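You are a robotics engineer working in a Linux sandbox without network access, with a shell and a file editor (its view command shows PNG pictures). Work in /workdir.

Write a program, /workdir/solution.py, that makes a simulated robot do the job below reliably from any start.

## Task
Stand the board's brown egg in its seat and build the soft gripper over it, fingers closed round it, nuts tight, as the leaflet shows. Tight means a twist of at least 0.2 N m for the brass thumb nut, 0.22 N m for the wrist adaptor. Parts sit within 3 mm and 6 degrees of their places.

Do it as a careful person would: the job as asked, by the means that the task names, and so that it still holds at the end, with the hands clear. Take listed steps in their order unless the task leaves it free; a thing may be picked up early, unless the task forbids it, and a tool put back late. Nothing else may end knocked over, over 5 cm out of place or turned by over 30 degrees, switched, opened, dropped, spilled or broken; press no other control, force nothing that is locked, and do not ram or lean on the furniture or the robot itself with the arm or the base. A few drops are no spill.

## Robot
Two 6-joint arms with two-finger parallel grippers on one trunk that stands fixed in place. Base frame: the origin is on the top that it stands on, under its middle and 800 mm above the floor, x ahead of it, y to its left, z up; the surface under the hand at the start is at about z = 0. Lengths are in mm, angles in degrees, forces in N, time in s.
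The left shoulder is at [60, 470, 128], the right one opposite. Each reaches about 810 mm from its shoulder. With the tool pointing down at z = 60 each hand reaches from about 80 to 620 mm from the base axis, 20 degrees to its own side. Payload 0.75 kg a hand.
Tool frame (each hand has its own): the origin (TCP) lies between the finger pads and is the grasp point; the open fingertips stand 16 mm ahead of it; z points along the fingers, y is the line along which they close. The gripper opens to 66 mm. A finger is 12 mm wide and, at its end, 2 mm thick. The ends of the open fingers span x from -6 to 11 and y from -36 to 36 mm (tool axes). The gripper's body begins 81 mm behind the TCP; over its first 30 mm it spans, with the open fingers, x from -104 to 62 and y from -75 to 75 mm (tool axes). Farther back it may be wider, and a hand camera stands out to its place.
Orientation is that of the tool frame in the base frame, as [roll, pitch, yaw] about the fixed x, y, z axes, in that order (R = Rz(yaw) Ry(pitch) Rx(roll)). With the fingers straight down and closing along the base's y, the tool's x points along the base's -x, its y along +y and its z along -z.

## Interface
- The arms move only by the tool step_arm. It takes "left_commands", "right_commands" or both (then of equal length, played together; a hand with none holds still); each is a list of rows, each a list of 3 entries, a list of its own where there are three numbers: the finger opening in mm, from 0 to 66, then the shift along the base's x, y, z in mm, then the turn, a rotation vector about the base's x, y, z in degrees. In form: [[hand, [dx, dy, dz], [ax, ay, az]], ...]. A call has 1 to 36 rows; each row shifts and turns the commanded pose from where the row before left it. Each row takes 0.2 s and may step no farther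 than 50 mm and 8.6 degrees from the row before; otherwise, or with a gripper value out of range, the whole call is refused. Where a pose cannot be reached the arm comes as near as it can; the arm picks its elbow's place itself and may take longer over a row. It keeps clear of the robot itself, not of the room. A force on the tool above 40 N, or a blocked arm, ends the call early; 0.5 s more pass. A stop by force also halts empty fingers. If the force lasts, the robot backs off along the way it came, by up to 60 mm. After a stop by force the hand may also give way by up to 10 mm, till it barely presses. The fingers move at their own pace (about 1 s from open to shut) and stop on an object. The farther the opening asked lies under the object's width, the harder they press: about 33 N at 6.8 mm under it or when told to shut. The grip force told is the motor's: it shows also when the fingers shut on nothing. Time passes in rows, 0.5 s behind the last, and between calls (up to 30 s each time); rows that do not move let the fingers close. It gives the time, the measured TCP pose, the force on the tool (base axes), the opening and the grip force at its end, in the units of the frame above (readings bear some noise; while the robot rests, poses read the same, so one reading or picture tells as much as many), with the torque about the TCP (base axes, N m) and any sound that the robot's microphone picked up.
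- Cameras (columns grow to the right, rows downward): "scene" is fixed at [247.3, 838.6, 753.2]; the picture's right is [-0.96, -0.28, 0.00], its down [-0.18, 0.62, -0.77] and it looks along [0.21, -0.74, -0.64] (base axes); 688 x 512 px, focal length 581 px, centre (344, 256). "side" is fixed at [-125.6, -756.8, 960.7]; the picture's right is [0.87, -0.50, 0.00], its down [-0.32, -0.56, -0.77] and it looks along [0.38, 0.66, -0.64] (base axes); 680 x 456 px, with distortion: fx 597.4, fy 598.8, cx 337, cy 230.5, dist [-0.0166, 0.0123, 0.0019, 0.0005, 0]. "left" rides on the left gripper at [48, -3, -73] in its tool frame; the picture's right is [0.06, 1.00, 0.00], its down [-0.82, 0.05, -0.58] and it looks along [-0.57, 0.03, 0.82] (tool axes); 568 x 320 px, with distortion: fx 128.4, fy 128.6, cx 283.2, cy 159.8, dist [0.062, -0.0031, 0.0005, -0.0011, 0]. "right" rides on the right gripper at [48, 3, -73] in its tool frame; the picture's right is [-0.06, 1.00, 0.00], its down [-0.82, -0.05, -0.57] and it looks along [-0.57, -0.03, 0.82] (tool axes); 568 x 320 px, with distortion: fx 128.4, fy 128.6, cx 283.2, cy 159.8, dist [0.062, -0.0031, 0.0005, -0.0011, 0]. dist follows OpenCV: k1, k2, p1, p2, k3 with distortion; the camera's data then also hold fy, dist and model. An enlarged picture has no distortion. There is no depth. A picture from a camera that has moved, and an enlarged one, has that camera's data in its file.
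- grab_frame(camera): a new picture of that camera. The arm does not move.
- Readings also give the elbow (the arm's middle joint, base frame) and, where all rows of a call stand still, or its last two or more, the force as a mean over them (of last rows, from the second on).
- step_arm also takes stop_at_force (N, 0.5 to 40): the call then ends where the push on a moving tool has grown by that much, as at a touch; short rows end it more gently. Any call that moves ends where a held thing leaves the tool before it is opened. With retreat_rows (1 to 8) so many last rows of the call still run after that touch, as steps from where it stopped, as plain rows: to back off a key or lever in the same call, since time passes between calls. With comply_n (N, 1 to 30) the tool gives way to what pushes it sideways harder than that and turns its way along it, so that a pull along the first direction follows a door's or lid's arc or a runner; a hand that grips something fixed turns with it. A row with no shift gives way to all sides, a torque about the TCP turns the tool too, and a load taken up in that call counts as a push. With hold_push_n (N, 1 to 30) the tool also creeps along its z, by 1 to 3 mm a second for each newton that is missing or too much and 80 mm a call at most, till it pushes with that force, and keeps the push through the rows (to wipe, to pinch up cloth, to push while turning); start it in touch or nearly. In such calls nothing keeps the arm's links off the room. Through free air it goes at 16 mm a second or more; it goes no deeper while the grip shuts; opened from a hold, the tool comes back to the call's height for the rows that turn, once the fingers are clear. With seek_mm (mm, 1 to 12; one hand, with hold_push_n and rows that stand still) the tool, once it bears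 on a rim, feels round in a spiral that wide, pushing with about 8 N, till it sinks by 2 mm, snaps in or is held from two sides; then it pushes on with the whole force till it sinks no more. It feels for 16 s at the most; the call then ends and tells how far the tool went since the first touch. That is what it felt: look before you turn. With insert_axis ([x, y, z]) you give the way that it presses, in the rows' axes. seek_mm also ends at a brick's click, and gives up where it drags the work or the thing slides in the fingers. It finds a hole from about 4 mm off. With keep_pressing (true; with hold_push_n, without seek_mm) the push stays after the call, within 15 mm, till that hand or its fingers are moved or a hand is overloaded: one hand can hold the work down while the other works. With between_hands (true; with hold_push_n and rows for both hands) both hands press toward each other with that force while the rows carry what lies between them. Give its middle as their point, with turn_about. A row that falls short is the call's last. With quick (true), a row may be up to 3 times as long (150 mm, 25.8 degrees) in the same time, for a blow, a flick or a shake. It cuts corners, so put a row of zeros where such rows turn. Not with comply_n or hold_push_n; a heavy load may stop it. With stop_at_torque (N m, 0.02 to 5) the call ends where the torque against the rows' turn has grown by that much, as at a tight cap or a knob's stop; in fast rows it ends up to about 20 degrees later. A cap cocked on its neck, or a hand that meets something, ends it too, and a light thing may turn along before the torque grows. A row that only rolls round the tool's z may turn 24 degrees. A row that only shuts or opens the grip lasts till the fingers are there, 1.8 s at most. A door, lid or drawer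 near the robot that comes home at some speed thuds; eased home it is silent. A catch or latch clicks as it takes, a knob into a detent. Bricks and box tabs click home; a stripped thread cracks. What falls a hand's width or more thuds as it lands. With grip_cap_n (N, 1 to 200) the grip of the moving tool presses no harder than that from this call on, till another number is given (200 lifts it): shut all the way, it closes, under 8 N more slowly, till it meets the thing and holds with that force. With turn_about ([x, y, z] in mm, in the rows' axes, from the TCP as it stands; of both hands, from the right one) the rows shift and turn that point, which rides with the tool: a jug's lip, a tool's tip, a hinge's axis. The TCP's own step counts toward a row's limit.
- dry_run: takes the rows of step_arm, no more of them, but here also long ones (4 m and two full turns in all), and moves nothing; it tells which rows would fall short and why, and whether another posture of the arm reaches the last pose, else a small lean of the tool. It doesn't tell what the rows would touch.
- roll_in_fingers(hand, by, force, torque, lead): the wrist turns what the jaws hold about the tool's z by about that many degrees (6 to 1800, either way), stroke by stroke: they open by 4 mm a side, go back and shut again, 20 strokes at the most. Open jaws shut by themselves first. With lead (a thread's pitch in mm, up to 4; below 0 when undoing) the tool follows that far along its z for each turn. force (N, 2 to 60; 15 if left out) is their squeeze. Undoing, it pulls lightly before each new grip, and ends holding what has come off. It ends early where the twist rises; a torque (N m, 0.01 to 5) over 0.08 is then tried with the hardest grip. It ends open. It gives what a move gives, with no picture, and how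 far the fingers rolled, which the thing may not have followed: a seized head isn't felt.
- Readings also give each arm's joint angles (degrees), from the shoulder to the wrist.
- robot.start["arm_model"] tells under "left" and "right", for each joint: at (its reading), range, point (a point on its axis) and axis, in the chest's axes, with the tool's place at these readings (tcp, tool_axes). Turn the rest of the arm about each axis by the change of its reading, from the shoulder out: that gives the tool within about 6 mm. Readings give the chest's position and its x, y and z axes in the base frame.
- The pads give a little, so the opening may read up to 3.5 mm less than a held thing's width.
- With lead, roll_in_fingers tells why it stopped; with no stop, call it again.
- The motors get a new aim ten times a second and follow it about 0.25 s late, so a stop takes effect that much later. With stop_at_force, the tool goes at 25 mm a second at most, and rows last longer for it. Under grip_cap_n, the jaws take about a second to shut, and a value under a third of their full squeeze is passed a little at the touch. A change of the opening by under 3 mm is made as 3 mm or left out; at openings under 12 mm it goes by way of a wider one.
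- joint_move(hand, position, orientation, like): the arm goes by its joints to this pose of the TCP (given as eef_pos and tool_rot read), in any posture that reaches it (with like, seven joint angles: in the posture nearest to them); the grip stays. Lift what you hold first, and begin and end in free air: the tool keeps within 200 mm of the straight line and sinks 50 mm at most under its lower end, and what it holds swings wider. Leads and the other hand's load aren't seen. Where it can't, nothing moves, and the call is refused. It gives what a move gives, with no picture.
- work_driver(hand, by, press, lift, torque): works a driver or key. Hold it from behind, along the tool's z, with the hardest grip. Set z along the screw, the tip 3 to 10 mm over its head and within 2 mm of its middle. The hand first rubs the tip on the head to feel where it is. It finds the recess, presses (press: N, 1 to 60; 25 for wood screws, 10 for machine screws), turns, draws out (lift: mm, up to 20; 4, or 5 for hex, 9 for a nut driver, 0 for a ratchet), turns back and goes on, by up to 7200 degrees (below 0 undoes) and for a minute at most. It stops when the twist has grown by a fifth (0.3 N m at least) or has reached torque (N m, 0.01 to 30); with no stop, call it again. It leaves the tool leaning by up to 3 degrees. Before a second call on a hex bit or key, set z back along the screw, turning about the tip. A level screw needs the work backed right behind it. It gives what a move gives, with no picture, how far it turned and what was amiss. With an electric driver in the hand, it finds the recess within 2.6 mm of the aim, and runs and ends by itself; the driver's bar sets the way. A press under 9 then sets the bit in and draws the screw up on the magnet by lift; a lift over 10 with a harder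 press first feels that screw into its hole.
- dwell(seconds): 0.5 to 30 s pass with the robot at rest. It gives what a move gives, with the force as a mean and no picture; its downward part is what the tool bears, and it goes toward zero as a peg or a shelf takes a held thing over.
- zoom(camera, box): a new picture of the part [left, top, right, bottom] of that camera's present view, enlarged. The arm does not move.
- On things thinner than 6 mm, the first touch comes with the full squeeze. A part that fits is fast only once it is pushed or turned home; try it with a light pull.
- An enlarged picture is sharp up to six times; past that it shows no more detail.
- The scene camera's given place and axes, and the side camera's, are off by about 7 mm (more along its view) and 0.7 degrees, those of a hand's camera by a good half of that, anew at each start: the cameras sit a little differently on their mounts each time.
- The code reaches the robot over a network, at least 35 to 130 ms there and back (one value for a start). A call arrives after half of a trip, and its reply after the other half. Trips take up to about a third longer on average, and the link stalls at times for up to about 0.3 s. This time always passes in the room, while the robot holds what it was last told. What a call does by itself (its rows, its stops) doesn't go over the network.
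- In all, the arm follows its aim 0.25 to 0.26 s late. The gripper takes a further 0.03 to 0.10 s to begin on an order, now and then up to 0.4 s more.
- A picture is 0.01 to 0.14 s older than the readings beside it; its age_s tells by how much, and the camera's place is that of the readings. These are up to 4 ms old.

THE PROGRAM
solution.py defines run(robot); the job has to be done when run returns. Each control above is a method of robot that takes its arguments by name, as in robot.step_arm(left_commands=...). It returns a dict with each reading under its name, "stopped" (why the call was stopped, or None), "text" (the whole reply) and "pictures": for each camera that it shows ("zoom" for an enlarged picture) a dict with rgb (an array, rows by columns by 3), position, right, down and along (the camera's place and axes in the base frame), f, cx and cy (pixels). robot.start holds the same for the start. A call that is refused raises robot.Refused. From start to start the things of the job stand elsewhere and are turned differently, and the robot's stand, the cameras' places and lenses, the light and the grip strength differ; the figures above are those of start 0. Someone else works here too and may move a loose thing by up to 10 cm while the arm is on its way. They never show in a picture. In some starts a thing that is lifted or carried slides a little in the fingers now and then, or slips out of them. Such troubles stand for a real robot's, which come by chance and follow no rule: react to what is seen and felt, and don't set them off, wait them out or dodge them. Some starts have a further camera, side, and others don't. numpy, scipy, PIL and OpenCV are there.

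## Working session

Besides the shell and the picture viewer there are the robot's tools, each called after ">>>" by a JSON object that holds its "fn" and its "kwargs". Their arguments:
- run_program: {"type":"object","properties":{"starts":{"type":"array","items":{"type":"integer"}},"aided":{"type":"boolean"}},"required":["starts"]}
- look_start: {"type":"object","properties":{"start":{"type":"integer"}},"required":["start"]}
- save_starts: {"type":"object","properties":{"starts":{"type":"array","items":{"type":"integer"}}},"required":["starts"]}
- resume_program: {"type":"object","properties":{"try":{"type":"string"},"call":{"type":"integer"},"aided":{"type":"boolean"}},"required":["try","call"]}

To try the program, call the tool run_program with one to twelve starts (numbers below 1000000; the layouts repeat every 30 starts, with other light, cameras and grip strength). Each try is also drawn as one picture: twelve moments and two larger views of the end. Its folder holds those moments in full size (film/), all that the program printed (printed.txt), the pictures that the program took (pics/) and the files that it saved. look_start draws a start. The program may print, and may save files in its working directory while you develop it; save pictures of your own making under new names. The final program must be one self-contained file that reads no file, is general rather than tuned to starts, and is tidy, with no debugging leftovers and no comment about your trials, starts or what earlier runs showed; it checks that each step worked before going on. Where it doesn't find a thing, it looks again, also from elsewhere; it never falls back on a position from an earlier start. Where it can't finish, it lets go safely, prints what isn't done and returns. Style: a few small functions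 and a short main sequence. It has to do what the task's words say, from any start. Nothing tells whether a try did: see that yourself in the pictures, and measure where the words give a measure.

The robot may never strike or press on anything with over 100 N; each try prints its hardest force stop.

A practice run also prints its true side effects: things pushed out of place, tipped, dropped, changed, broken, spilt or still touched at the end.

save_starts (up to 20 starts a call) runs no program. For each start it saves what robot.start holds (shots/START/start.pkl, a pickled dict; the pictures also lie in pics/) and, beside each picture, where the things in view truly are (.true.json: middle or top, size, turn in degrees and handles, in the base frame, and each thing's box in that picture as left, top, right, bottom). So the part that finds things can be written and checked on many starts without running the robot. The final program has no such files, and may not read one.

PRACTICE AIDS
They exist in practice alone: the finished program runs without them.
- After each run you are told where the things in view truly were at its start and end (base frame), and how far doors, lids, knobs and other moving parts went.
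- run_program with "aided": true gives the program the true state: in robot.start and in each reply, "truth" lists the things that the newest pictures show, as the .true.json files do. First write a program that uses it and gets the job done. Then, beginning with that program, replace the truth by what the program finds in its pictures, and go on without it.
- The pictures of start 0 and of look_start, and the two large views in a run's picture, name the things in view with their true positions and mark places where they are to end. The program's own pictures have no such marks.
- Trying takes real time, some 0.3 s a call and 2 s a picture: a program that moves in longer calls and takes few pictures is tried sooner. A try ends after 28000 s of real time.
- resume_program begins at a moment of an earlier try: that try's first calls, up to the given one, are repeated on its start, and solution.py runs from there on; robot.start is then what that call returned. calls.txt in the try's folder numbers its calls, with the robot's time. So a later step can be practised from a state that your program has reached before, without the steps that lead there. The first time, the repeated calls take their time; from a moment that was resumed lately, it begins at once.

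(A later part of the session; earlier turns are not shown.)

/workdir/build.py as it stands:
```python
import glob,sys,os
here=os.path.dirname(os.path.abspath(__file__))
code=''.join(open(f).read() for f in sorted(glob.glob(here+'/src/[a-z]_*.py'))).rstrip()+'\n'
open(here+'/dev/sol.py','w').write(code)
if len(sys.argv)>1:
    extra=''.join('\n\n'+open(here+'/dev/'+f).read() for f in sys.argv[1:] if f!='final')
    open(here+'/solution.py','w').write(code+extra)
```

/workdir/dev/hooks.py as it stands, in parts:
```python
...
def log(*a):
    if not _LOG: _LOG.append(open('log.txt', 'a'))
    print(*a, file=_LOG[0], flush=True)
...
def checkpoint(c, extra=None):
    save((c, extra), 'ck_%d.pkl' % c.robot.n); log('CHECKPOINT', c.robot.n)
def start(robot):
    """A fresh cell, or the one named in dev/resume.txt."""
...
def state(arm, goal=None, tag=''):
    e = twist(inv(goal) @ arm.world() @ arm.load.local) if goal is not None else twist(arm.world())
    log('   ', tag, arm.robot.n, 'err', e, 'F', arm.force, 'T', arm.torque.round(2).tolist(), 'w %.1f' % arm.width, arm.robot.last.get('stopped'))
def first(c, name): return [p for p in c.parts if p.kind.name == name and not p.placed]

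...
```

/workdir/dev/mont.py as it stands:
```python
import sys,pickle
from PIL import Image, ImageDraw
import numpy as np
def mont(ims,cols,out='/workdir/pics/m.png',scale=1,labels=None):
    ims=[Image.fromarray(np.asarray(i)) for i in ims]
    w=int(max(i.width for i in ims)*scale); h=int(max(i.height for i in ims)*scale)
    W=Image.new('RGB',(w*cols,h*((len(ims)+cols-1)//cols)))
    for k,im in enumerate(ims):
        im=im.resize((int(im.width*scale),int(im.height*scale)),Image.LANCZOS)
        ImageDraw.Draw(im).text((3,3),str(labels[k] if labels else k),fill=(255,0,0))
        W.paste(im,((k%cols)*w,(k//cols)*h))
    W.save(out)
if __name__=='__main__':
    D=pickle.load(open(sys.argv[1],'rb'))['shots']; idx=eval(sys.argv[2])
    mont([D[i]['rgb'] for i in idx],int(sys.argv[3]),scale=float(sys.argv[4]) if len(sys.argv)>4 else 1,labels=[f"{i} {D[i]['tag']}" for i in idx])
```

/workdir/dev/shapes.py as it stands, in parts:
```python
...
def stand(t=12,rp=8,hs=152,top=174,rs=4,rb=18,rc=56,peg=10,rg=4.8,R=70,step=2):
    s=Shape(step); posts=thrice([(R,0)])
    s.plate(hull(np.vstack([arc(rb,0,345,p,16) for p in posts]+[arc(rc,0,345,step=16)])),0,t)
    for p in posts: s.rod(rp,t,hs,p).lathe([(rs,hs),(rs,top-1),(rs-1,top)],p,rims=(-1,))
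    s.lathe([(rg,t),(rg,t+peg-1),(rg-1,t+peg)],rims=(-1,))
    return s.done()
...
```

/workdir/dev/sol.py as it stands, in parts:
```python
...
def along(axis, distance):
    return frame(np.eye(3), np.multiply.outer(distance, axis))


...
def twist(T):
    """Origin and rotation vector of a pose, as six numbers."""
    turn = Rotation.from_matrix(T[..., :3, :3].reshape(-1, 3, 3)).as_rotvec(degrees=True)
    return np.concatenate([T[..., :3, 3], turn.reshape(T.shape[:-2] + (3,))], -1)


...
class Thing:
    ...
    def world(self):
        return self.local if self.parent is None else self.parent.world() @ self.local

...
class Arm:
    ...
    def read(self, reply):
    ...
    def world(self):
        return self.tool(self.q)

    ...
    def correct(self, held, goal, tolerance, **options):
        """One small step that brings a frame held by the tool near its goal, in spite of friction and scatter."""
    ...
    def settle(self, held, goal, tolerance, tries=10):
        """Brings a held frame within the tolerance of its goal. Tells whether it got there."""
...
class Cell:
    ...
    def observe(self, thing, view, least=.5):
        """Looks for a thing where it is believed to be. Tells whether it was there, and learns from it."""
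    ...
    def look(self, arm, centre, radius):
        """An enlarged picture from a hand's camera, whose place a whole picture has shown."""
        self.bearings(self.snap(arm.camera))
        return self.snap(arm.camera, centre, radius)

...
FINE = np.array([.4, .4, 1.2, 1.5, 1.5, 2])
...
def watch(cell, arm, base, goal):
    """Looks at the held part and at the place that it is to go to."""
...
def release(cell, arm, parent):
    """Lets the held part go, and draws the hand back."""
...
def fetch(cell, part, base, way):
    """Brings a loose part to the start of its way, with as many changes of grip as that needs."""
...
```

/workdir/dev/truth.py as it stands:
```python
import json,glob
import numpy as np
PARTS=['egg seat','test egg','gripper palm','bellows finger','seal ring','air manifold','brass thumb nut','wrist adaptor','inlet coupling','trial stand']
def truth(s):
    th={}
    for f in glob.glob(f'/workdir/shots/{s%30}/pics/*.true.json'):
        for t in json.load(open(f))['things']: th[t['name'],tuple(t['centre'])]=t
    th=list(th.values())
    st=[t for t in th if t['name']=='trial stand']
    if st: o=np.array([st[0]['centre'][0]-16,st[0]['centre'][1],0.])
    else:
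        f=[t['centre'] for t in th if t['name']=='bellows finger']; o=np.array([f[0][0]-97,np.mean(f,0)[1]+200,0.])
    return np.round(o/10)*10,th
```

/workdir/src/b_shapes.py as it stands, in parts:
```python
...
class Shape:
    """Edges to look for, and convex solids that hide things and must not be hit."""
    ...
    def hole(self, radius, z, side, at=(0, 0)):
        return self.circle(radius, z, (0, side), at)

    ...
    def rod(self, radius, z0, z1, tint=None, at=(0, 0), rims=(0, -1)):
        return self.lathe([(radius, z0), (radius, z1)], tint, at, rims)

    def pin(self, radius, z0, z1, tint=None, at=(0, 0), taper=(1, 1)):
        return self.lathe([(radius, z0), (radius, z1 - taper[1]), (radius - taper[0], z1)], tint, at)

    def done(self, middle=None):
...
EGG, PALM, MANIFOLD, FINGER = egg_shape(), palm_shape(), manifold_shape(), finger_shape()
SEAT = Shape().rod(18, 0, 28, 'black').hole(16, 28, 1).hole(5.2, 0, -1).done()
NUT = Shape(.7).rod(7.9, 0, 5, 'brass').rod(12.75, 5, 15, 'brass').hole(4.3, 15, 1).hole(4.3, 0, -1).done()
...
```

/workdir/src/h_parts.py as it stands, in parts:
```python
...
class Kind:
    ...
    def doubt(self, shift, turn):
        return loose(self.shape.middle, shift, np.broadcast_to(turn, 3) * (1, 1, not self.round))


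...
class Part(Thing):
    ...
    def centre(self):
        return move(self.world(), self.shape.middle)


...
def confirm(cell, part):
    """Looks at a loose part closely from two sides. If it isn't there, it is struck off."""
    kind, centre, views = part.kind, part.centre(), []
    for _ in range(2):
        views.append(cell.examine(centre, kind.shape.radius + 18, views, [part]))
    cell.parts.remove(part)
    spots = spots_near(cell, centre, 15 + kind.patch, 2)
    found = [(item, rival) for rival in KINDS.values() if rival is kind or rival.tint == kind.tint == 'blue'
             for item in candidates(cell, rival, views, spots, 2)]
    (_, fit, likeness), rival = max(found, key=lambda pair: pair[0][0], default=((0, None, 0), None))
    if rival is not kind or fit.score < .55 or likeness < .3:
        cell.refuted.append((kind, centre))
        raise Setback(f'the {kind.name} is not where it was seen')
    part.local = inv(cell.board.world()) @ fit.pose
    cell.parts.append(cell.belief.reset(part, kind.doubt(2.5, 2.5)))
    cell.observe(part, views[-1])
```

```bash
cd /workdir; cat src/i_handling.py src/j_job.py dev/hooks.py dev/r_exp.py dev/t24.py
```

```text
# ---------------------------------------------------------------------------------------------- handling

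FINE = np.array([.4, .4, 1.2, 1.5, 1.5, 2])
BACKS = np.array([0, 8, 20, 35, 50, 75, 100, 130])


def backed(tools, distance):
    """Tool poses drawn back between the fingers' own line and straight up."""
    y, z = tools[..., :3, 1], tools[..., :3, 2]
    return frame(np.eye(3), np.multiply.outer(distance, unit(Z - y * y[..., 2:] - z))) @ tools


def standoffs(arm, tools, clearance, least):
    """From how far back the tool poses are best approached, and at what cost."""
    backs, costs, tight = np.zeros(len(tools)), np.full(len(tools), np.inf), np.zeros(len(tools))
    left = np.arange(len(tools))
    for back in BACKS:
        q = arm.joints(backed(tools[left], back))
        left, q = left[leeway(q) > 1], q[leeway(q) > 1]
        room = clearance(q)
        tight[left] = np.maximum(tight[left], (2 + .1 * back) / (abs(room) + .5) + 8 / (leeway(q) + 2))
        free = (room > 15) & (back >= least)
        backs[left[free]], costs[left[free]] = back, tight[left[free]] + back / 100
        left = left[~free & (room > .3 + .03 * back)]
    return backs, costs


def reach(cell, arm, part, T, grips):
    """Standoffs and costs of these grips on the part if it lay at T, for each of its like turns."""
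    tools = combine(T @ part.kind.symmetry, grips)
    found, usable = np.full((2, len(tools)), np.inf), tools[:, 2, 2] < .3
    clearance = cell.clearance(arm, part.kind.gape, [part], [(part.shape, T)], laden=False)
    found[:, usable] = standoffs(arm, tools[usable], clearance, 50)
    return found.reshape(2, -1, len(grips))


def way_costs(cell, arm, part, way, grips):
    """The same costs for a part that is led along a way of poses and let go at the last."""
    costs = reach(cell, arm, part, way[-1], grips)[1]
    for T in way[:-1]:
        tools = combine(T @ part.kind.symmetry, grips)[np.isfinite(costs).ravel()]
        clearance = cell.clearance(arm, part.kind.width, [part], laden=False)
        costs[np.isfinite(costs)] += .5 * standoffs(arm, tools, clearance, 0)[1]
    return costs


def resting_places(cell, part):
    """Poses in which a part could be put down on free stretches of the board."""
    spots = move(cell.board.world(), grid(rect(-95, 130, -270, 280), 15, 9))
    others = np.vstack([move(t.world(), t.shape.points) for t in cell.things() if t is not part])
    room = norm(spots[:, None, :2] - others[others[:, 2] > BOARD_TOP + 3, :2], axis=2).min(1) - part.shape.radius
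    room[cell.hidden(spots, spots.mean(0) + 9000 * Z, [part])] = -1
    turns = about(Z, np.arange(0, 120, 20))
    if part.kind.round:
        turns = np.r_[pose()[None], about(Z, np.arange(0, 360, 45)) @ about(Y, 90)]
    turns = turns @ pose(at=-part.shape.middle)
    turns = along(Z, BOARD_TOP - move(turns, part.shape.points)[..., 2].min(1)) @ turns
    worth, places = np.minimum(room, 60) - .03 * norm(spots - part.centre(), axis=1) - 99 * (room < 8), []
    for _ in range(5):
        best = spots[worth.argmax()]
        places += list(pose(at=best * (1, 1, 0)) @ turns) * int(worth.max() > -30)
        worth[norm(spots - best, axis=1) < 110] = -99
    return places


def plan(cell, part, way):
    """The arm and grip to take a part with, and where to put it down first if one grip won't do."""
    grips, ways = part.kind.grips, [[part.world()], way]
    fees = part.kind.costs + 2 * (1 + grips[:, 2, 2]) + 3
    for detour in (False, True):
        ways += [[T] for T in resting_places(cell, part)] if detour else []
        costs = np.array([[way_costs(cell, arm, part, way, grips) for arm in cell.arms] for way in ways])
        ends = costs.min(2)
        hops = (ends[:, None] + ends + fees).reshape(len(ways), len(ways), -1)
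        total, after = dijkstra(hops.min(2), indices=1, return_predecessors=True)
        if total[0] < (np.inf if detour else 16):
            side, k = divmod(hops[0, after[0]].argmin(), len(grips))
            grip = part.kind.symmetry[costs[0, side, :, k].argmin()] @ grips[k]
            return cell.arms[side], grip, None if after[0] == 1 else ways[after[0]][0]
    raise Setback(f'no hand gets at the {part.kind.name}')


def pick(cell, part, arm, grip):
    """Takes a part with this pose of the tool in the part's frame."""
    kind, held = part.kind, inv(grip)
    back = reach(cell, arm, part, part.world(), grip[None])[0, 0, 0]
    arm.opening = kind.gape
    cell.go(arm, arm.joints(backed(part.world() @ grip, back)))
    stops = [back] + [stop for stop in (45, 18) if stop < back - 15] + [0]
    for stop, after in zip(stops, stops[1:]):
        if not cell.observe(part, cell.look(arm, part.centre(), part.shape.radius + 14)):
            raise Setback(f'the {kind.name} is not where it was')
        arm.glide(held, *backed(part.world() @ grip, [stop, after]) @ held)
    arm.settle(held, part.world(), np.array([1, 1, 1, 2, 2, 2]), 5)
    arm.set_jaws(0, kind.squeeze)
    if not -6 < arm.width - kind.width < 2:
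        raise Setback(f'the fingers missed the {kind.name}')
    cell.belief.adopt(part, arm)
    part.local[1, 3] -= move(part.local, (grip @ np.r_[PINCH, 1])[:3])[1]
    arm.load = cell.belief.reset(part, shaken(part, 1))
    return back


def shaken(part, scale):
    """The doubt about a held part that may have slid or turned between the fingers."""
    doubt = loose(inv(part.local) @ pose(at=PINCH), scale * np.array([1.2, .4, 1.2]), scale * np.array([2, 4, 2]))
    keep = np.diag([1, 1, 1, 1, 1, not part.kind.round])
    return keep @ doubt @ keep


def withdraw(arm, distance):
    arm.glide(pose(), arm.world(), backed(arm.world(), distance), 20)


def check_load(cell, arm, view=None):
    """Sees how the held part lies in the fingers."""
    part = arm.load
    view = view or cell.snap(arm.camera, part.centre(), part.shape.radius + 10)
    for scale in (.2, 2, 5):
        cell.belief.loosen(part, shaken(part, scale))
        if cell.observe(part, view):
            return
    raise Setback(f'the {part.kind.name} has slipped')


def bring(cell, arm, base, way):
    """Carries the held part to the start of a way of poses in the frame of a thing. Gives the way as taken."""
    part, grip = arm.load, inv(arm.load.local)
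    costs = way_costs(cell, arm, part, base.world() @ way, grip[None])
    if np.isinf(costs.min()):
        raise Setback(f'the {part.kind.name} lies wrongly in the fingers')
    way = way @ part.kind.symmetry[costs.argmin()]
    tool = base.world() @ way[0] @ grip
    back = standoffs(arm, tool[None], cell.clearance(arm), 20)[0][0] or 75
    cell.go(arm, arm.joints(backed(tool, back)))
    for stop, after in ((back, 15), (15, 0)):
        cell.bearings(cell.snap(arm.camera))
        watch(cell, arm, base, way[-1])
        arm.glide(part.local, *backed(base.world() @ way[0] @ inv(part.local), [stop, after]) @ part.local)
    return way


def watch(cell, arm, base, goal):
    """Looks at the held part and at the place that it is to go to."""
    part = arm.load
    ends = np.array([part.centre(), move(base.world() @ goal, part.shape.middle)])
    view = cell.snap(arm.camera, ends.mean(0), norm(ends[0] - ends[1]) / 2 + part.shape.radius + 8)
    check_load(cell, arm, view)
    return cell.observe(base, view)


def release(cell, arm, parent):
    """Lets the held part go, and draws the hand back."""
    part, arm.load = arm.load, None
    arm.set_jaws(part.kind.gape)
    cell.belief.adopt(part, parent)
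    cell.belief.loosen(part, part.kind.doubt(1.5, 3))
    withdraw(arm, standoffs(arm, arm.world()[None], cell.clearance(arm, without=[part]), 50)[0][0] or 60)


def lower(arm, goal, force=4):
    """Lowers the held part to a pose, or till it bears on something."""
    held = arm.load.local
    arm.glide(held, arm.world() @ held, pose(at=2 * Z) @ goal, 6)
    arm.settle(held, goal, np.array([1, 1, .7, 2, 2, 2]), 3)


def fetch(cell, part, base, way):
    """Brings a loose part to the start of its way, with as many changes of grip as that needs."""
    for _ in range(4):
        confirm(cell, part)
        arm, grip, rest = plan(cell, part, base.world() @ way)
        withdraw(arm, pick(cell, part, arm, grip))
        check_load(cell, arm)
        if rest is None:
            return arm, bring(cell, arm, base, way)
        rest = inv(cell.board.world()) @ along(Z, [15, 0]) @ rest
        lower(arm, cell.board.world() @ bring(cell, arm, cell.board, rest)[-1])
        release(cell, arm, cell.board)
    raise Setback(f'the {part.kind.name} does not come into a useful grip')


# ----------------------------------------------------------------------------------------------- the job

def look_round(cell, centre, reach):
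    """Surveys the ground round a point, and adds the parts found there."""
    search(cell, cell.survey(spots_near(cell, centre, reach, 30) + 8 * Z), spots_near(cell, centre, reach, 4))


def begin(robot):
    cell = Cell(robot)
    cell.find_station()
    for slot in RACK_SLOTS:
        Part(cell, KINDS['finger'], cell.board.world() @ pose(at=(*slot, 122)))
    for arm in cell.arms:
        cell.go(arm, PARKED)
    look_round(cell, cell.board.world()[:3, 3], 400)
    return cell


# ---- development aids
import pickle, os, time as _time
def overlay(view, items, scale=1, colour=(0,255,0)):
    im = cv2.resize(view.rgb, None, fx=scale, fy=scale, interpolation=cv2.INTER_CUBIC)
    for k,(shape, T, owner) in enumerate(items):
        uv = np.round((view.marks(shape, T, owner).pixels + .5) * scale - .5).astype(int)
        im[uv[:,1].clip(0,im.shape[0]-1), uv[:,0].clip(0,im.shape[1]-1)] = colour[k] if isinstance(colour,list) else colour
    return im
class Fake:
    def __init__(s, start): s.start = start
import sys, io
_G = globals()
class _P(pickle.Pickler):
    def persistent_id(s, o):
        if isinstance(o, Shape):
            for k, v in _G.items():
                if v is o and k.isupper(): return k
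        if type(o).__name__ == 'Kind':
            return 'KIND:' + o.name
        if o is _G.get('_ROBOT', _P): return 'ROBOT'
class _U(pickle.Unpickler):
    def persistent_load(s, k):
        if k.startswith('KIND:'): return [v for v in _G.values() if type(v).__name__ == 'Kind' and v.name == k[5:]][0]
        return _G.get('_ROBOT') if k == 'ROBOT' else _G[k]
    def find_class(s, m, n):
        if m == 'SOL': return _G[n]
        return super().find_class(m, n)
def _vget(s):
    d = dict(s.__dict__); d['image'] = None; d['maps'] = {}; d['rgb'] = cv2.imencode('.png', s.rgb)[1]; return d
def _vset(s, d):
    s.__dict__.update(d); s.rgb = cv2.imdecode(s.rgb, 1); s.image = cv2.GaussianBlur(np.sqrt(s.rgb.astype(np.float32) + 4) * 16, (0, 0), .8)
View.__getstate__, View.__setstate__ = _vget, _vset
import types
_M = sys.modules['SOL'] = types.ModuleType('SOL')
for _k, _v in list(_G.items()):
    if isinstance(_v, type) and _v.__module__ in (View.__module__, 'SOL') and not _k.startswith('_'):
        setattr(_M, _k, _v)
for _v in list(vars(_M).values()):
    if isinstance(_v, type): _v.__module__ = 'SOL'
def save(obj, name):
    with open(name, 'wb') as f: _P(f).dump(obj)
def load(name):
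    with open(name, 'rb') as f: return _U(f).load()
np.set_printoptions(suppress=True, linewidth=190, precision=1)
_LOG = []
def log(*a):
    if not _LOG: _LOG.append(open('log.txt', 'a'))
    print(*a, file=_LOG[0], flush=True)
class Spy:
    """Counts calls and keeps the last reply."""
    def __init__(s, robot, n=0): s.r, s.n, s.start, s.Refused, s.last, s.time = robot, n, robot.start, robot.Refused, None, 0
    def __getattr__(s, k):
        def call(**kw):
            r = getattr(s.r, k)(**kw); s.n += 1; s.last = r; s.time = r.get('time', s.time)
            return r
        return call
_send = Arm.send
def _spied_send(s, path, *a, **k):
    q0 = s.q.copy(); r = _send(s, path, *a, **k); goal = np.reshape(path, (-1, 6))[-1]
    if r or abs(goal - s.q).max() > 4.5 or _G.get('VERBOSE', 0) > 2:
        log('   send', s.robot.n, s.name, len(np.reshape(path, (-1, 6))), 'rows from', q0, 'to', goal, 'miss', s.q - goal, 'F', s.force, r, s.robot.last['text'][:400].replace('\n', ' | ') if abs(goal - s.q).max() > 5 else '')
    return r
Arm.send = _spied_send
def shot(view, things, tag=''):
    im = overlay(view, [(t.shape, t.world(), t) for t in things], colour=[(255,0,255)] * (len(things) - 1) + [(0,255,0)])
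    n = _G['_ROBOT'].n
    os.makedirs('o', exist_ok=True); cv2.imwrite('o/%04d_%s.jpg' % (n, tag), im[..., ::-1])
_observe = Cell.observe
def _spied_observe(s, thing, view, least=.5):
    D = s.belief.doubt(thing, view.camera); d = np.sqrt(np.diag(D).clip(0))
    r = _observe(s, thing, view, least)
    if _G.get('_ROBOT') is not None:
        name = thing.kind.name if hasattr(thing, 'kind') else 'stand' if thing is s.stand else 'board' if thing is s.board else 'station' if thing is s.station else 'jaws'
        f = _G['_FIT']; minor = name in ('station', 'jaws')
        if _G.get('VERBOSE', 0) > minor or not r and not minor: log('   see', s.robot.n, view.camera.name, name, r, 'score %.2f seen %d sur %.0f' % (f.score, f.seen, surprise(f, D)), 'step', f.step, 'doubt', d)
        if not minor or _G.get('VERBOSE', 0) > 1 and name == 'station': shot(view, [t for t in s.things() if t is not thing and name != 'station' and _G.get('VERBOSE')] + [thing], name + ('' if r else '_NO'))
    return r
Cell.observe = _spied_observe
_track = track
def track(*a, **k):
    _G['_FIT'] = _track(*a, **k); return _G['_FIT']
def _wrap(name, show=None):
    f = _G[name]
    def g(*a, **k):
        r = _G['_ROBOT']; n, t = r.n, _time.process_time()
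        part = [x.kind.name for x in a if isinstance(x, Part)]
        try: out = f(*a, **k)
        except Setback as e:
            log(name, *part, 'calls %d-%d' % (n, r.n), 'SETBACK', e); raise
        log(name, *part, 'calls %d-%d t %.0f cpu %.1f' % (n, r.n, r.time, _time.process_time() - t), show(out, *a) if show else '')
        return out
    _G[name] = g
def _where(c, p): return '%s tilt %.0f' % (move(inv(c.board.world()), p.centre()), angle(p.world()[:3, 2], Z))
def spy_on():
    _wrap('confirm', lambda o, c, p: _where(c, p))
    _wrap('plan', lambda o, c, p, w: '%s theta %.0f tilt %.0f rest %s' % (o[0].name, angle(o[1][:3, 2], -Z), angle((p.world() @ o[1])[:3, 2], -Z), None if o[2] is None else twist(inv(c.board.world()) @ o[2])))
    _wrap('pick', lambda o, c, p, a, g: 'back %d width %.1f off %s' % (o, a.width, twist(p.local @ g)))
    _wrap('bring'); _wrap('release')
    _wrap('look_round', lambda o, c, *a: '; '.join(p.kind.name + ' ' + _where(c, p) for p in c.parts[3:] if not p.placed))
def checkpoint(c, extra=None):
    save((c, extra), 'ck_%d.pkl' % c.robot.n); log('CHECKPOINT', c.robot.n)
def start(robot):
    """A fresh cell, or the one named in dev/resume.txt."""
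    path = open('/workdir/dev/resume.txt').read().split()
    robot = _G['_ROBOT'] = Spy(robot); spy_on()
    if 'pictures' in robot.start and robot.start.get('time', 1) == 0:
        c = begin(robot); checkpoint(c); return c, None
    robot.n = int(path[1]); c, extra = load('/workdir/runs/%s/ck_%s.pkl' % tuple(path))
    for p in c.parts: p.shape = p.kind.shape
    return c, extra
def state(arm, goal=None, tag=''):
    e = twist(inv(goal) @ arm.world() @ arm.load.local) if goal is not None else twist(arm.world())
    log('   ', tag, arm.robot.n, 'err', e, 'F', arm.force, 'T', arm.torque.round(2).tolist(), 'w %.1f' % arm.width, arm.robot.last.get('stopped'))
def first(c, name): return [p for p in c.parts if p.kind.name == name and not p.placed]

_snap = Cell.snap
def _spied_snap(s, camera, centre=None, radius=None):
    v = _snap(s, camera, centre, radius)
    if _G.get('RECORD') is not None:
        RECORD.append(dict(n=s.robot.n, camera=camera.name, view=v, q=[a.q.copy() for a in s.arms], width=[a.width for a in s.arms], whole=centre is None))
    return v
Cell.snap = _spied_snap
VERBOSE = 2
RECORD = []
def run(robot):
    c, _ = start(robot)
    rng = np.random.default_rng(1)
    for name in ('seat', 'nut', 'ring', 'adaptor'):
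        for part in first(c, name)[:1]:
            try:
                confirm(c, part)
            except Setback: continue
            for arm in c.arms:
                backs, costs = reach(c, arm, part, part.world(), part.kind.grips)
                idx = np.argwhere(costs < 4)
                for i, j in idx[rng.permutation(len(idx))[:4]]:
                    arm.opening = part.kind.gape
                    c.go(arm, arm.joints(backed(part.world() @ part.kind.symmetry[i] @ part.kind.grips[j], backs[i, j] + 15)))
                    log('q', arm.q)
                    c.observe(part, c.look(arm, part.centre(), part.shape.radius + 14))
    save((c, RECORD), 'rec.pkl')
from sol import *
exec(open('hooks.py').read())
from mont import mont
from truth import truth
np.set_printoptions(precision=2)
S={'egg seat':'seat','seal ring':'ring','brass thumb nut':'nut','wrist adaptor':'adaptor','inlet coupling':'coupling','test egg':'egg'}
sets={}
for s,name,f,vs in load('id17.pkl'):
    if name in S and f.score>.6:
        for v in vs: v.blockers=[]
        sets.setdefault(S[name],[]).append((f.pose,vs))
for d in ('024_start16','024_start19'):
    c,R=load('../runs/%s/rec.pkl'%d)
    for p in c.parts[3:]:
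        vs=[r['view'] for r in R if not r['whole'] and r['n']>40 and norm(r['view'].pixel(p.centre())-r['view'].size/2)<40 and norm(r['view'].pose[:3,3]-p.centre())<260]
        for v in vs: c.refresh(v); v.blockers=[b for b in v.blockers if b[0] is not p]
        if len(vs)>2: sets.setdefault(p.kind.name,[]).append((p.world(),vs))
def seat(r,r2,h,ri): return Shape().lathe([(r,0),(r2,h)],'black',rims=(0,-1)).hole(ri,h,1).hole(5.2,0,-1).done()
def nut(rc,hc,r,h,ri): return Shape(.7).rod(rc,0,hc).rod(r,hc,h).hole(ri,h,1).hole(ri,0,-1).done()
def ring(r,h,ri,c): return Shape(.5).lathe([(r-c,0),(r,c),(r,h-c),(r-c,h)],rims=(0,-1)).hole(ri,h,1).hole(ri,0,-1).done()
def adaptor(r,h1,r2,h2,rh,hh,rb,hb): return Shape().rod(r,0,h1).rod(r2,h1,h2,rims=(-1,)).rod(rh,h2,hh).pin(rb,hh,hb,taper=(1,2)).hole(4.4,0,-1).done()
def coupling(r,h1,r2,h2,ri): return Shape(.6).rod(r,0,h1).rod(r2,h1,h2).hole(ri,0,-1).done()
M={'seat':(seat,[18,18,28,16]),'nut':(nut,[7.9,5,12.75,15,4.3]),'ring':(ring,[8,10,4.3,.5]),'adaptor':(adaptor,[21,18,20,30,6.7,33,3.5,45]),'coupling':(coupling,[7.4,13.5,8,26,4.5])}
if __name__=='__main__':
  for name in sys.argv[1:]:
    make,x=M[name]; x=np.array(x,float); rows=[]; ims=[]
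    for it in range(3):
        sh=make(*x); A=np.eye(len(x))/1.**2; b=np.zeros(len(x)); sc=[]; ims=[]; tilts=[]
        for T,vs in sets[name]:
            T=refine(sh,T,loose(sh.middle,2,3),vs,widths=(4,2,1),slack=1.).pose; tilts.append(round(angle(T[:3,2],Z)))
            if min(tilts[-1],180-tilts[-1])<6: T=pivot(move(T,sh.middle),swing(T[:3,2],Z*np.sign(T[2,2])))@T
            for v in vs:
                ray=frame(T[:3,:3].T@v.pose[:3,:3],sh.middle)
                f=refine(sh,T,loose(ray,(2,2,.01),.01),[v],widths=(6,3,1.5,1)); sc.append(f.score); m=v.marks(sh,f.pose)
                ims.append(overlay(v,[(sh,f.pose,None)])[:,124:444])
                J=[]
                for k in range(len(x)):
                    m2=v.marks(make(*(x+.04*np.eye(len(x))[k])),f.pose); D=norm(m.points[:,None]-m2.points,axis=2)+2*norm(m.across[:,None]-m2.across,axis=2); j=D.argmin(1)
                    J.append(np.clip(((m2.points[j]-m.points)*m.normals).sum(1)/.04,-1.5,1.5)*m.gain*(D.min(1)<.15))
                J=np.c_[np.array(J).T,m.across,np.ones(len(m.gain))]
                pull,sure=attraction(*v.peaks(m,6),np.zeros(len(m.gain)),2)
                W=J.T*m.weights*sure; H=W@J+np.diag([0]*len(x)+[.01,.01,30]); g=W@pull; n=len(x)
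                K=H[:n,n:]@np.linalg.inv(H[n:,n:]); A+=H[:n,:n]-K@H[n:,:n]; b+=g[:n]-K@g[n:]
        x=x+np.linalg.solve(A,b); print(name,x,'score %.3f'%np.mean(sc),len(sc),tilts)
    mont(ims[-15:],5,out='../pics/m_%s.png'%name)
```

```bash
cd /workdir; export OMP_NUM_THREADS=1; sed -i "s/if k.startswith('KIND:'): return .*/if k.startswith('KIND:'): return KINDS[k[5:]]/" dev/hooks.py; python3 build.py; cd dev; (timeout 550 python3 t24.py seat nut ring > o0.txt 2>&1 &) ; timeout 550 python3 t24.py adaptor coupling > o1.txt 2>&1; sleep 20; cat o0.txt o1.txt
```

```text
seat [17.85 17.89 27.82 16.28] score 0.689 16 [1, 3, 0, 0, 0]
seat [17.83 17.91 27.8  16.43] score 0.738 16 [0, 2, 0, 0, 0]
seat [17.87 17.93 27.75 16.49] score 0.743 16 [0, 2, 0, 0, 0]
nut [ 7.93  5.05 12.74 14.55  4.4 ] score 0.781 32 [1, 1, 44, 11, 1, 1, 0, 89, 1, 0]
nut [ 7.92  5.12 12.72 14.47  4.45] score 0.776 32 [2, 2, 44, 3, 1, 2, 2, 87, 1, 1]
nut [ 7.95  5.13 12.65 14.46  4.46] score 0.769 32 [2, 2, 44, 1, 1, 2, 2, 87, 1, 1]
ring [8.02 9.83 4.38 0.33] score 0.761 31 [177, 148, 109, 5, 2, 179, 178, 2, 139, 177]
ring [8.09 9.54 4.36 0.28] score 0.764 31 [177, 148, 110, 4, 3, 177, 177, 1, 138, 178]
ring [8.04 9.22 4.32 0.18] score 0.801 31 [177, 148, 111, 3, 4, 177, 177, 1, 141, 180]
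adaptor [21.01 17.46 20.16 29.7   6.82 32.63  3.46 44.69] score 0.709 16 [1, 89, 17, 1]
adaptor [20.98 17.19 20.21 29.52  6.85 32.44  3.45 44.48] score 0.727 16 [1, 89, 17, 0]
adaptor [20.95 17.08 20.22 29.46  6.86 32.36  3.45 44.39] score 0.732 16 [0, 89, 17, 0]
coupling [ 7.4  13.45  7.93 25.56  4.75] score 0.771 6 [113, 90, 86]
coupling [ 7.39 13.43  7.9  25.32  4.66] score 0.791 6 [112, 89, 85]
coupling [ 7.39 13.44  7.89 25.22  4.63] score 0.792 6 [112, 89, 85]
```

View /workdir/pics/m_seat.png

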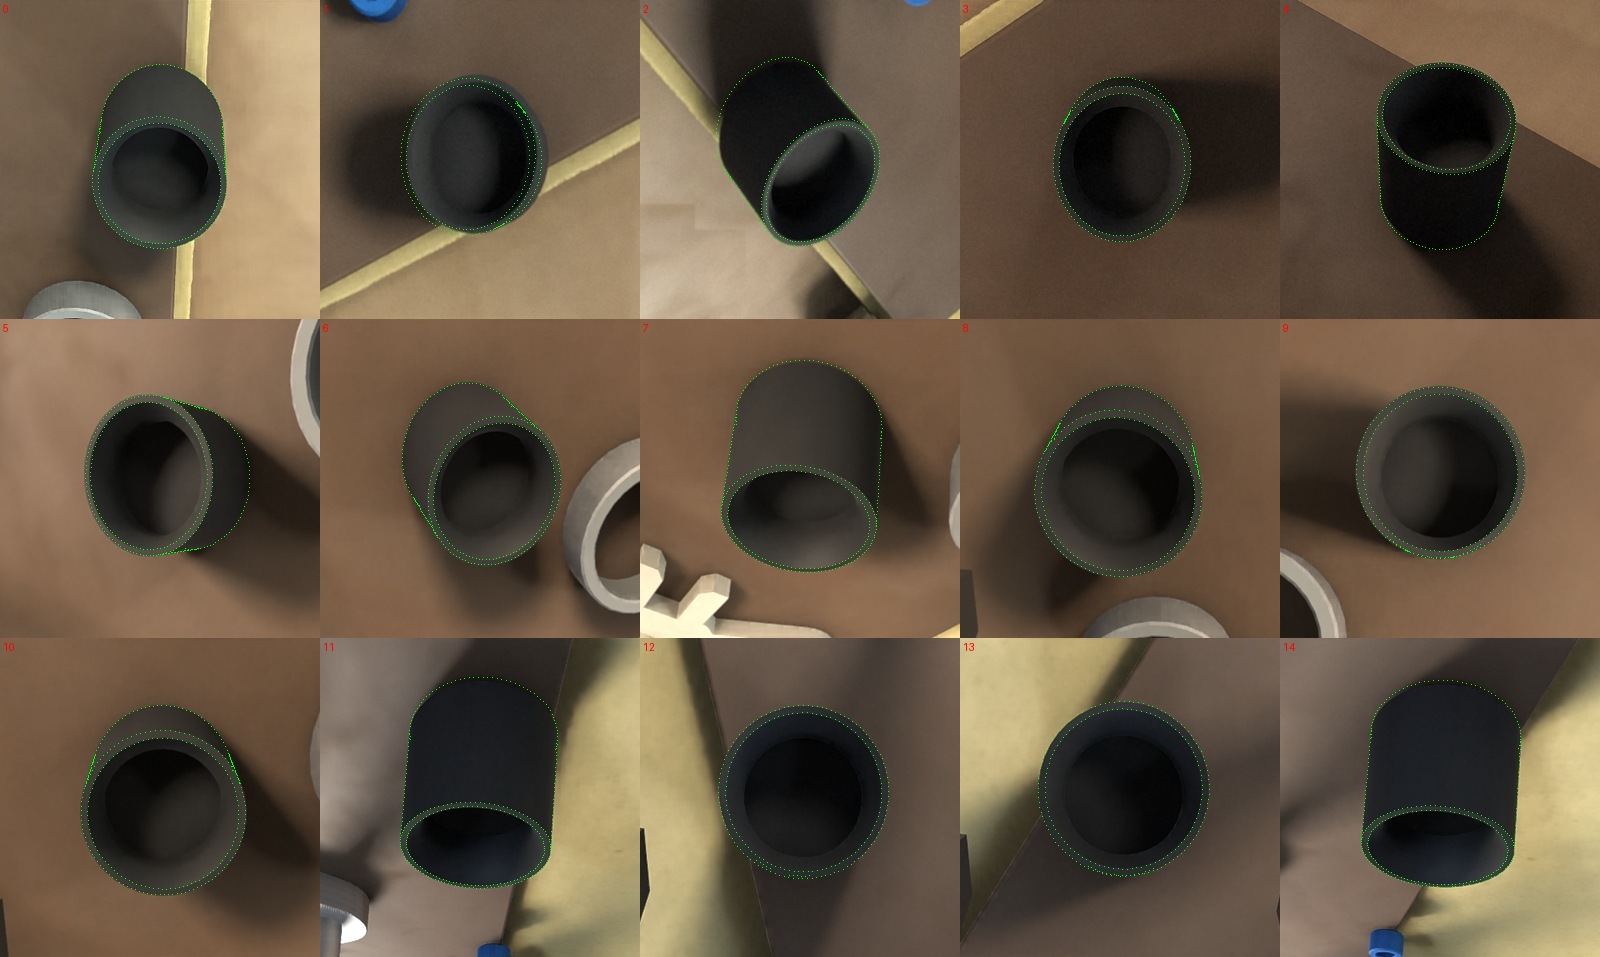

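View /workdir/pics/m_ring.png

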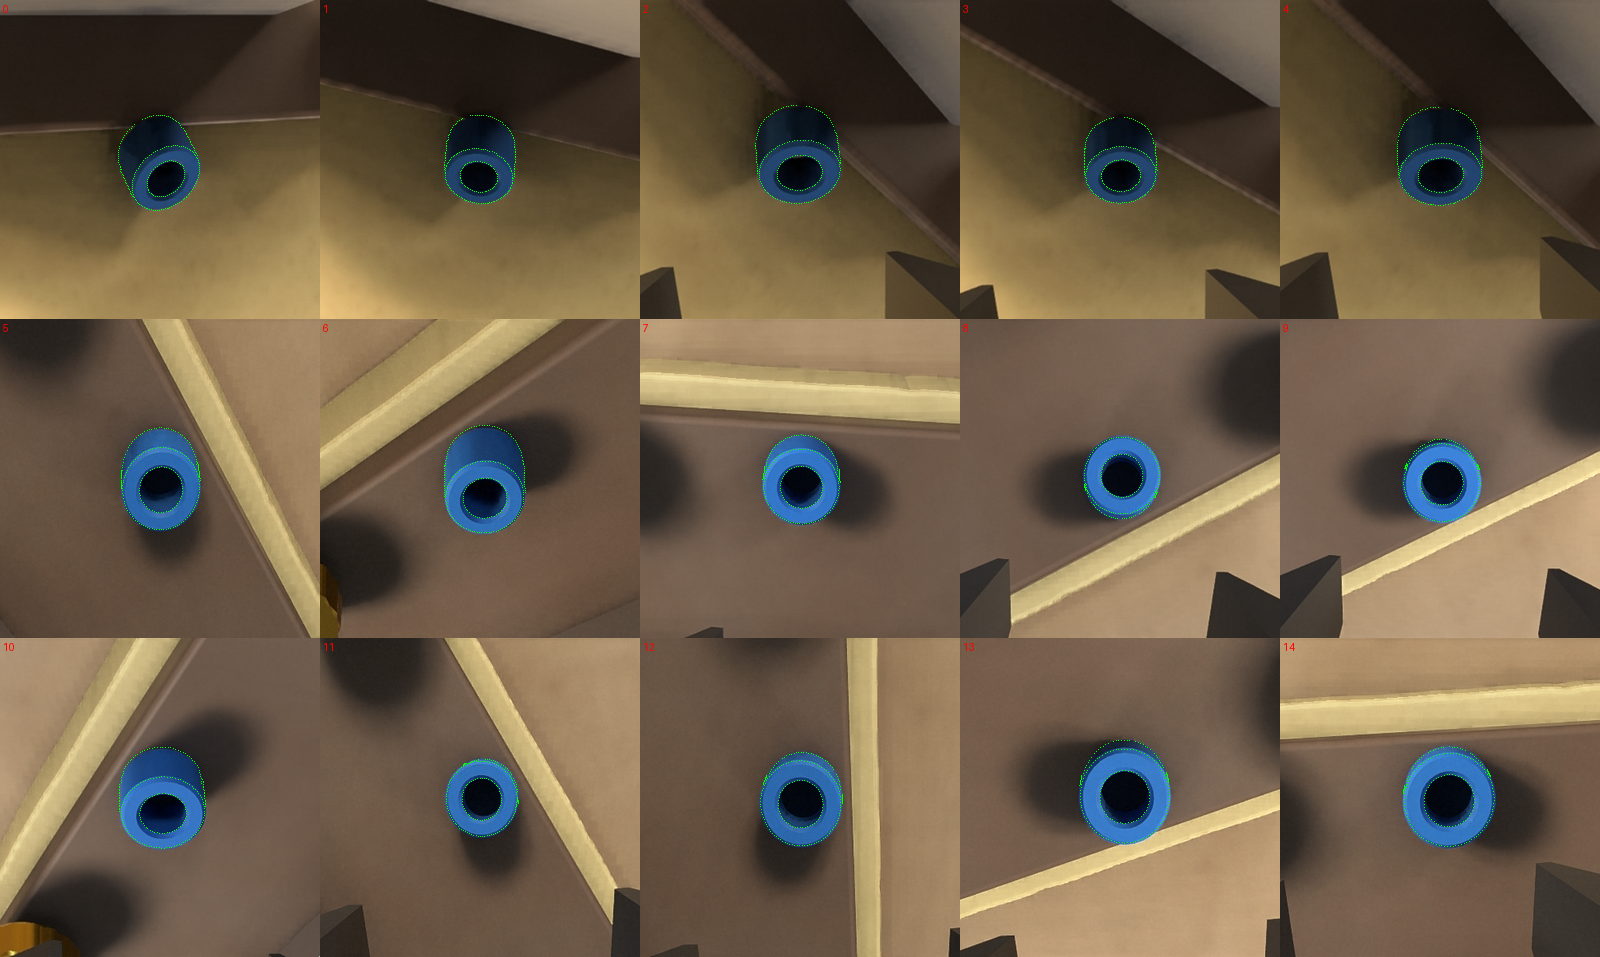

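```bash
cd /workdir; python3 - <<'E'
import re
p='src/b_shapes.py'; s=open(p).read()
i=s.index("SEAT = Shape()")
s=s[:i]+'''SEAT = Shape().rod(17.9, 0, 27.9, 'black').hole(16.5, 27.9, 1).hole(5.2, 0, -1).done()
NUT = Shape(.7).rod(7.95, .2, 5.3, 'brass').rod(12.7, 5.3, 14.8, 'brass').hole(4.45, 14.8, 1).hole(4.45, .2, -1).done()
RING = Shape(.5).rod(8, .3, 9.7, 'blue').hole(4.35, 9.7, 1).hole(4.35, .3, -1).done()
ADAPTOR = Shape().rod(21, .3, 17.5, 'metal').rod(20.2, 17.5, 29.8, 'metal', rims=(-1,)).rod(6.85, 29.8, 32.7, 'brass')
ADAPTOR = ADAPTOR.pin(3.45, 32.7, 44.7, 'brass', taper=(1, 2)).hole(4.4, .3, -1).done(16)
COUPLING = Shape(.6).rod(7.4, .3, 13.7, 'metal').rod(7.9, 13.7, 25.6, 'blue').hole(4.65, .3, -1).done(18)


'''
open(p,'w').write(s)
p='src/h_parts.py'; s=open(p).read()
s=s.replace("kind.doubt(2.5, 2.5)","kind.doubt(1.5, 2.5)")
open(p,'w').write(s)
E
cat > dev/r_exp.py <<'E'
VERBOSE = 2
def run(robot):
    c, _ = start(robot)
    seat = first(c, 'seat')[0]
    arm, way = fetch(c, seat, c.stand, along(Z, [27, 12]))
    checkpoint(c, (c.arms.index(arm), way))
    for _ in range(2):
        watch(c, arm, c.stand, way[-1])
        ok = arm.settle(seat.local, c.stand.world() @ way[0], FINE)
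        state(arm, c.stand.world() @ way[0], 'settled %s' % ok)
    for dz in range(-2, -19, -2):
        arm.correct(seat.local, c.stand.world() @ along(Z, dz) @ way[0], FINE)
        state(arm, c.stand.world() @ way[-1], 'down')
    watch(c, arm, c.stand, way[-1])
    release(c, arm, c.stand)
    c.observe(seat, c.look(arm, seat.centre(), 40))
    log(twist(seat.local))
    seat.placed = True
    checkpoint(c)
E
python3 build.py hooks.py r_exp.py; cat dev/resume.txt; cat dev/mo.py
```

```text
import sys,glob
from mont import mont
from PIL import Image
f=sorted(glob.glob('/workdir/runs/%s*/o/*.jpg'%sys.argv[1]))
if len(sys.argv)>2: f=[x for x in f if eval(sys.argv[2],{'n':int(x.split('/')[-1][:4]),'s':x})]
f=f[-24:]
cols=3 if len(f)<=6 else 4
mont([Image.open(x).convert('RGB') for x in f],cols,scale=.9 if cols==3 else .68,labels=[x.split('/')[-1][:-4] for x in f])
```

>>> {"fn": "run_program", "kwargs": {"starts": [16]}}

```text
start 16: the program crashed; ended at 115 s after 61 calls; force stops 0; side effects: trial seat is still touched; picture: runs/025_start16/film.png
truly, at the start (base frame, mm): egg seat middle [258.0, 254.0, 37.0], turned 134.0 degrees; test egg middle [217.0, 111.0, 51.0], turned -9.0 degrees; gripper palm middle [398.0, 250.0, 52.0], turned -90.0 degrees; bellows finger middle [407.0, -94.0, 109.0], turned 0.0 degrees; seal ring middle [463.0, -95.0, 23.0], turned -53.0 degrees; bellows finger middle [407.0, -150.0, 109.0], turned 0.0 degrees; seal ring middle [154.0, -240.0, 7.0], turned 41.0 degrees; bellows finger middle [407.0, -206.0, 109.0], turned 0.0 degrees; seal ring middle [357.0, -219.0, 28.0], turned -179.0 degrees; air manifold middle [212.0, -110.0, 29.0], turned -5.0 degrees; brass thumb nut middle [196.0, 343.0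, 30.0], turned -177.0 degrees; brass thumb nut middle [445.0, 94.0, 30.0], turned -130.0 degrees; brass thumb nut middle [430.0, -24.0, 30.0], turned -4.0 degrees; wrist adaptor middle [254.0, -203.0, 45.0], turned -31.0 degrees; inlet coupling middle [379.0, 348.0, 31.0], turned -110.0 degrees; trial stand middle [326.0, 50.0, 110.0], turned -90.0 degrees
truly, at the end (base frame, mm): egg seat middle [234.0, 238.0, 78.0], turned 133.0 degrees; test egg middle [217.0, 111.0, 51.0], turned -9.0 degrees; gripper palm middle [398.0, 250.0, 52.0], turned -90.0 degrees; bellows finger middle [407.0, -94.0, 109.0], turned 0.0 degrees; seal ring middle [463.0, -95.0, 23.0], turned -53.0 degrees; bellows finger middle [407.0, -150.0, 109.0], turned 0.0 degrees; seal ring middle [154.0, -240.0, 7.0], turned 41.0 degrees; bellows finger middle [406.0, -206.0, 109.0], turned 0.0 degrees; seal ring middle [357.0, -219.0, 28.0], turned -179.0 degrees; air manifold middle [212.0, -110.0, 29.0], turned -5.0 degrees; brass thumb nut middle [196.0, 343.0, 30.0], turned -177.0 degrees; brass thumb nut middle [445.0, 94.0, 30.0], turned -130.0 degrees; brass thumb nut middle [430.0, -24.0, 30.0], turned -4.0 degrees; wrist adaptor middle [254.0, -203.0, 45.0], turned -31.0 degrees; inlet coupling middle [347.0, 372.0, 21.0], turned -59.0 degrees; egg middle [249.0, 408.0, 34.0], turned -167.0 degrees
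truly, parts that move: left soft finger upper link turns from 0 (shut) to 40 (open) degrees: -0.1 at the start, -0.1 to -0.1 on the way, -0.1 at the end
Traceback (most recent call last):
  File "solution.py", line 1657, in run
    arm, way = fetch(c, seat, c.stand, along(Z, [27, 12]))
               ~~~~~^^^^^^^^^^^^^^^^^^^^^^^^^^^^^^^^^^^^^^
  File "solution.py", line 1504, in fetch
    return arm, bring(cell, arm, base, way)
                ~~~~~^^^^^^^^^^^^^^^^^^^^^^
  File "solution.py", line 1615, in g
    try: out = f(*a, **k)
               ~^^^^^^^^^
  File "solution.py", line 1459, in bring
    raise Setback(f'the {part.kind.name} lies wrongly in the fingers')
SOL.Setback: the seat lies wrongly in the fingers
```

```bash
cd /workdir; tail -32 runs/025_start16/log.txt | cut -c1-260; cd dev; python3 mo.py 025 'n>36'
```

```text
   see 25 left station True score 0.78 seen 387 sur 10 step [ 1.3  2.1 -0.2  0.3 -0.1  0.2] doubt [1.4 1.2 1.  0.2 0.2 0.2]
   see 26 left station True score 0.78 seen 478 sur 9 step [-0.1  0.2  0.7 -0.  -0.  -0. ] doubt [0.3 0.3 0.3 0.  0.1 0.1]
   see 28 left jaws True score 0.81 seen 150 sur 0 step [ 0. -0. -0.  0.  0.  0.] doubt [0.1 0.1 0.3 0.1 0.1 0.1]
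   see 28 left station True score 0.81 seen 290 sur 0 step [-0.4  0.5 -0.4  0.1  0.1  0. ] doubt [1.5 1.2 1.  0.2 0.2 0.2]
   see 29 left station True score 0.79 seen 344 sur 7 step [-0.1 -0.4  0.   0.   0.   0.1] doubt [0.2 0.3 0.4 0.1 0.  0.1]
   see 31 left jaws True score 0.82 seen 150 sur 0 step [ 0. -0. -0.  0.  0. -0.] doubt [0.1 0.1 0.3 0.1 0.1 0.1]
   see 31 left station True score 0.85 seen 245 sur 3 step [-1.6 -0.2 -0.6 -0.   0.2  0.1] doubt [1.5 1.4 1.2 0.2 0.2 0.2]
   see 32 left station True score 0.80 seen 379 sur 4 step [-0.  -0.4  0.3 -0.1  0.1  0. ] doubt [0.5 0.5 0.6 0.1 0.  0.1]
   see 34 left jaws True score 0.86 seen 150 sur 0 step [-0. -0. -0.  0.  0.  0.] doubt [0.1 0.  0.3 0.1 0.1 0.1]
   see 34 left station True score 0.76 seen 398 sur 9 step [-2.9  1.6 -2.6  0.3  0.3 -0.2] doubt [1.3 1.6 1.2 0.2 0.2 0.2]
   see 35 left station True score 0.75 seen 519 sur 8 step [-0.1  0.4  0.7 -0.   0.   0.2] doubt [0.4 0.3 0.4 0.1 0.1 0.1]
   see 38 right jaws True score 0.86 seen 126 sur 0 step [ 0.   0.1  0.1 -0.1  0.  -0.1] doubt [0.3 0.2 1.1 0.2 0.2 0.2]
   see 38 right station True score 0.79 seen 353 sur 2 step [ 1.9 -4.8 -1.9 -0.1 -0.6 -0.2] doubt [4.8 4.6 5.  0.5 0.6 0.3]
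   see 39 right station True score 0.77 seen 355 sur 21 step [-0.9  2.2 -1.4 -0.1 -0.  -0. ] doubt [0.5 0.7 1.  0.2 0.1 0.1]
look_round calls 2-39 t 62 cpu 37.1 palm [ 73.5 199.7  10.2] tilt 0; manifold [ -96.5 -150.2    4.9] tilt 0; egg [-64.1 358.   14.4] tilt 86; egg [-95.6  62.3  25. ] tilt 106; seat [-52.8 204.   19.4] tilt 3; adaptor [ -55.9 -252.1   18.8] tilt 1; coupling [  
CHECKPOINT 39
   see 42 left jaws True score 0.86 seen 150 sur 0 step [ 0.  0. -0.  0.  0.  0.] doubt [0.1 0.  0.3 0.1 0.  0.1]
   see 42 left station False score 0.79 seen 594 sur 59 step [-0.8  2.3  1.8  0.2  0.2 -0. ] doubt [1.5 0.9 1.2 0.2 0.2 0.2]
   see 45 left jaws True score 0.87 seen 150 sur 0 step [ 0. -0. -0.  0.  0. -0.] doubt [0.1 0.  0.3 0.1 0.  0. ]
   see 45 left station True score 0.87 seen 181 sur 2 step [-0.8  0.9 -0.3  0.1  0.1  0.1] doubt [1.2 1.  0.9 0.2 0.2 0.2]
   see 46 left seat True score 0.65 seen 287 sur 1 step [-0.3  0.6  0.2 -1.2 -0.   0. ] doubt [1.6 1.7 1.5 2.5 2.5 0.1]
confirm seat calls 39-46 t 102 cpu 1.5 [-52.4 203.5  15.7] tilt 3
plan seat calls 46-46 t 102 cpu 0.2 left theta 70 tilt 68 rest None
   see 48 left jaws True score 0.88 seen 140 sur 0 step [-0. -0. -0.  0.  0.  0.] doubt [0.1 0.  0.3 0.  0.  0. ]
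   see 48 left station True score 0.68 seen 242 sur 21 step [-0.8  1.2  0.2  0.1  0.4  0.2] doubt [0.9 1.2 1.1 0.2 0.2 0.2]
   see 49 left seat True score 0.77 seen 230 sur 26 step [ 0.2  0.3 -1.6  2.3 -0.4 -0. ] doubt [0.4 0.9 1.1 0.5 0.5 0.1]
   see 53 left jaws True score 0.88 seen 139 sur 0 step [-0. -0. -0.  0.  0.  0.] doubt [0.1 0.  0.2 0.  0.  0. ]
   see 53 left station False score 0.64 seen 212 sur 12 step [-1.1  0.3  0.3  0.1  0.1  0. ] doubt [0.6 0.9 0.8 0.2 0.1 0.1]
   see 54 left seat True score 0.86 seen 132 sur 7 step [-0.   0.7 -0.1  1.1  0.1 -0. ] doubt [0.5 0.8 0.5 0.4 0.4 0.1]
pick seat calls 46-57 t 113 cpu 0.7 back 50 width 31.0 off [ 0.6  0.  -0.7  0.2  0.5  0.1]
   see 61 left seat True score 0.65 seen 180 sur 18 step [-2.   1.1 -0.7 -0.5  1.9  0. ] doubt [1.5 1.1 1.3 2.7 3.7 0.1]
bring calls 61-61 SETBACK the seat lies wrongly in the fingers
```

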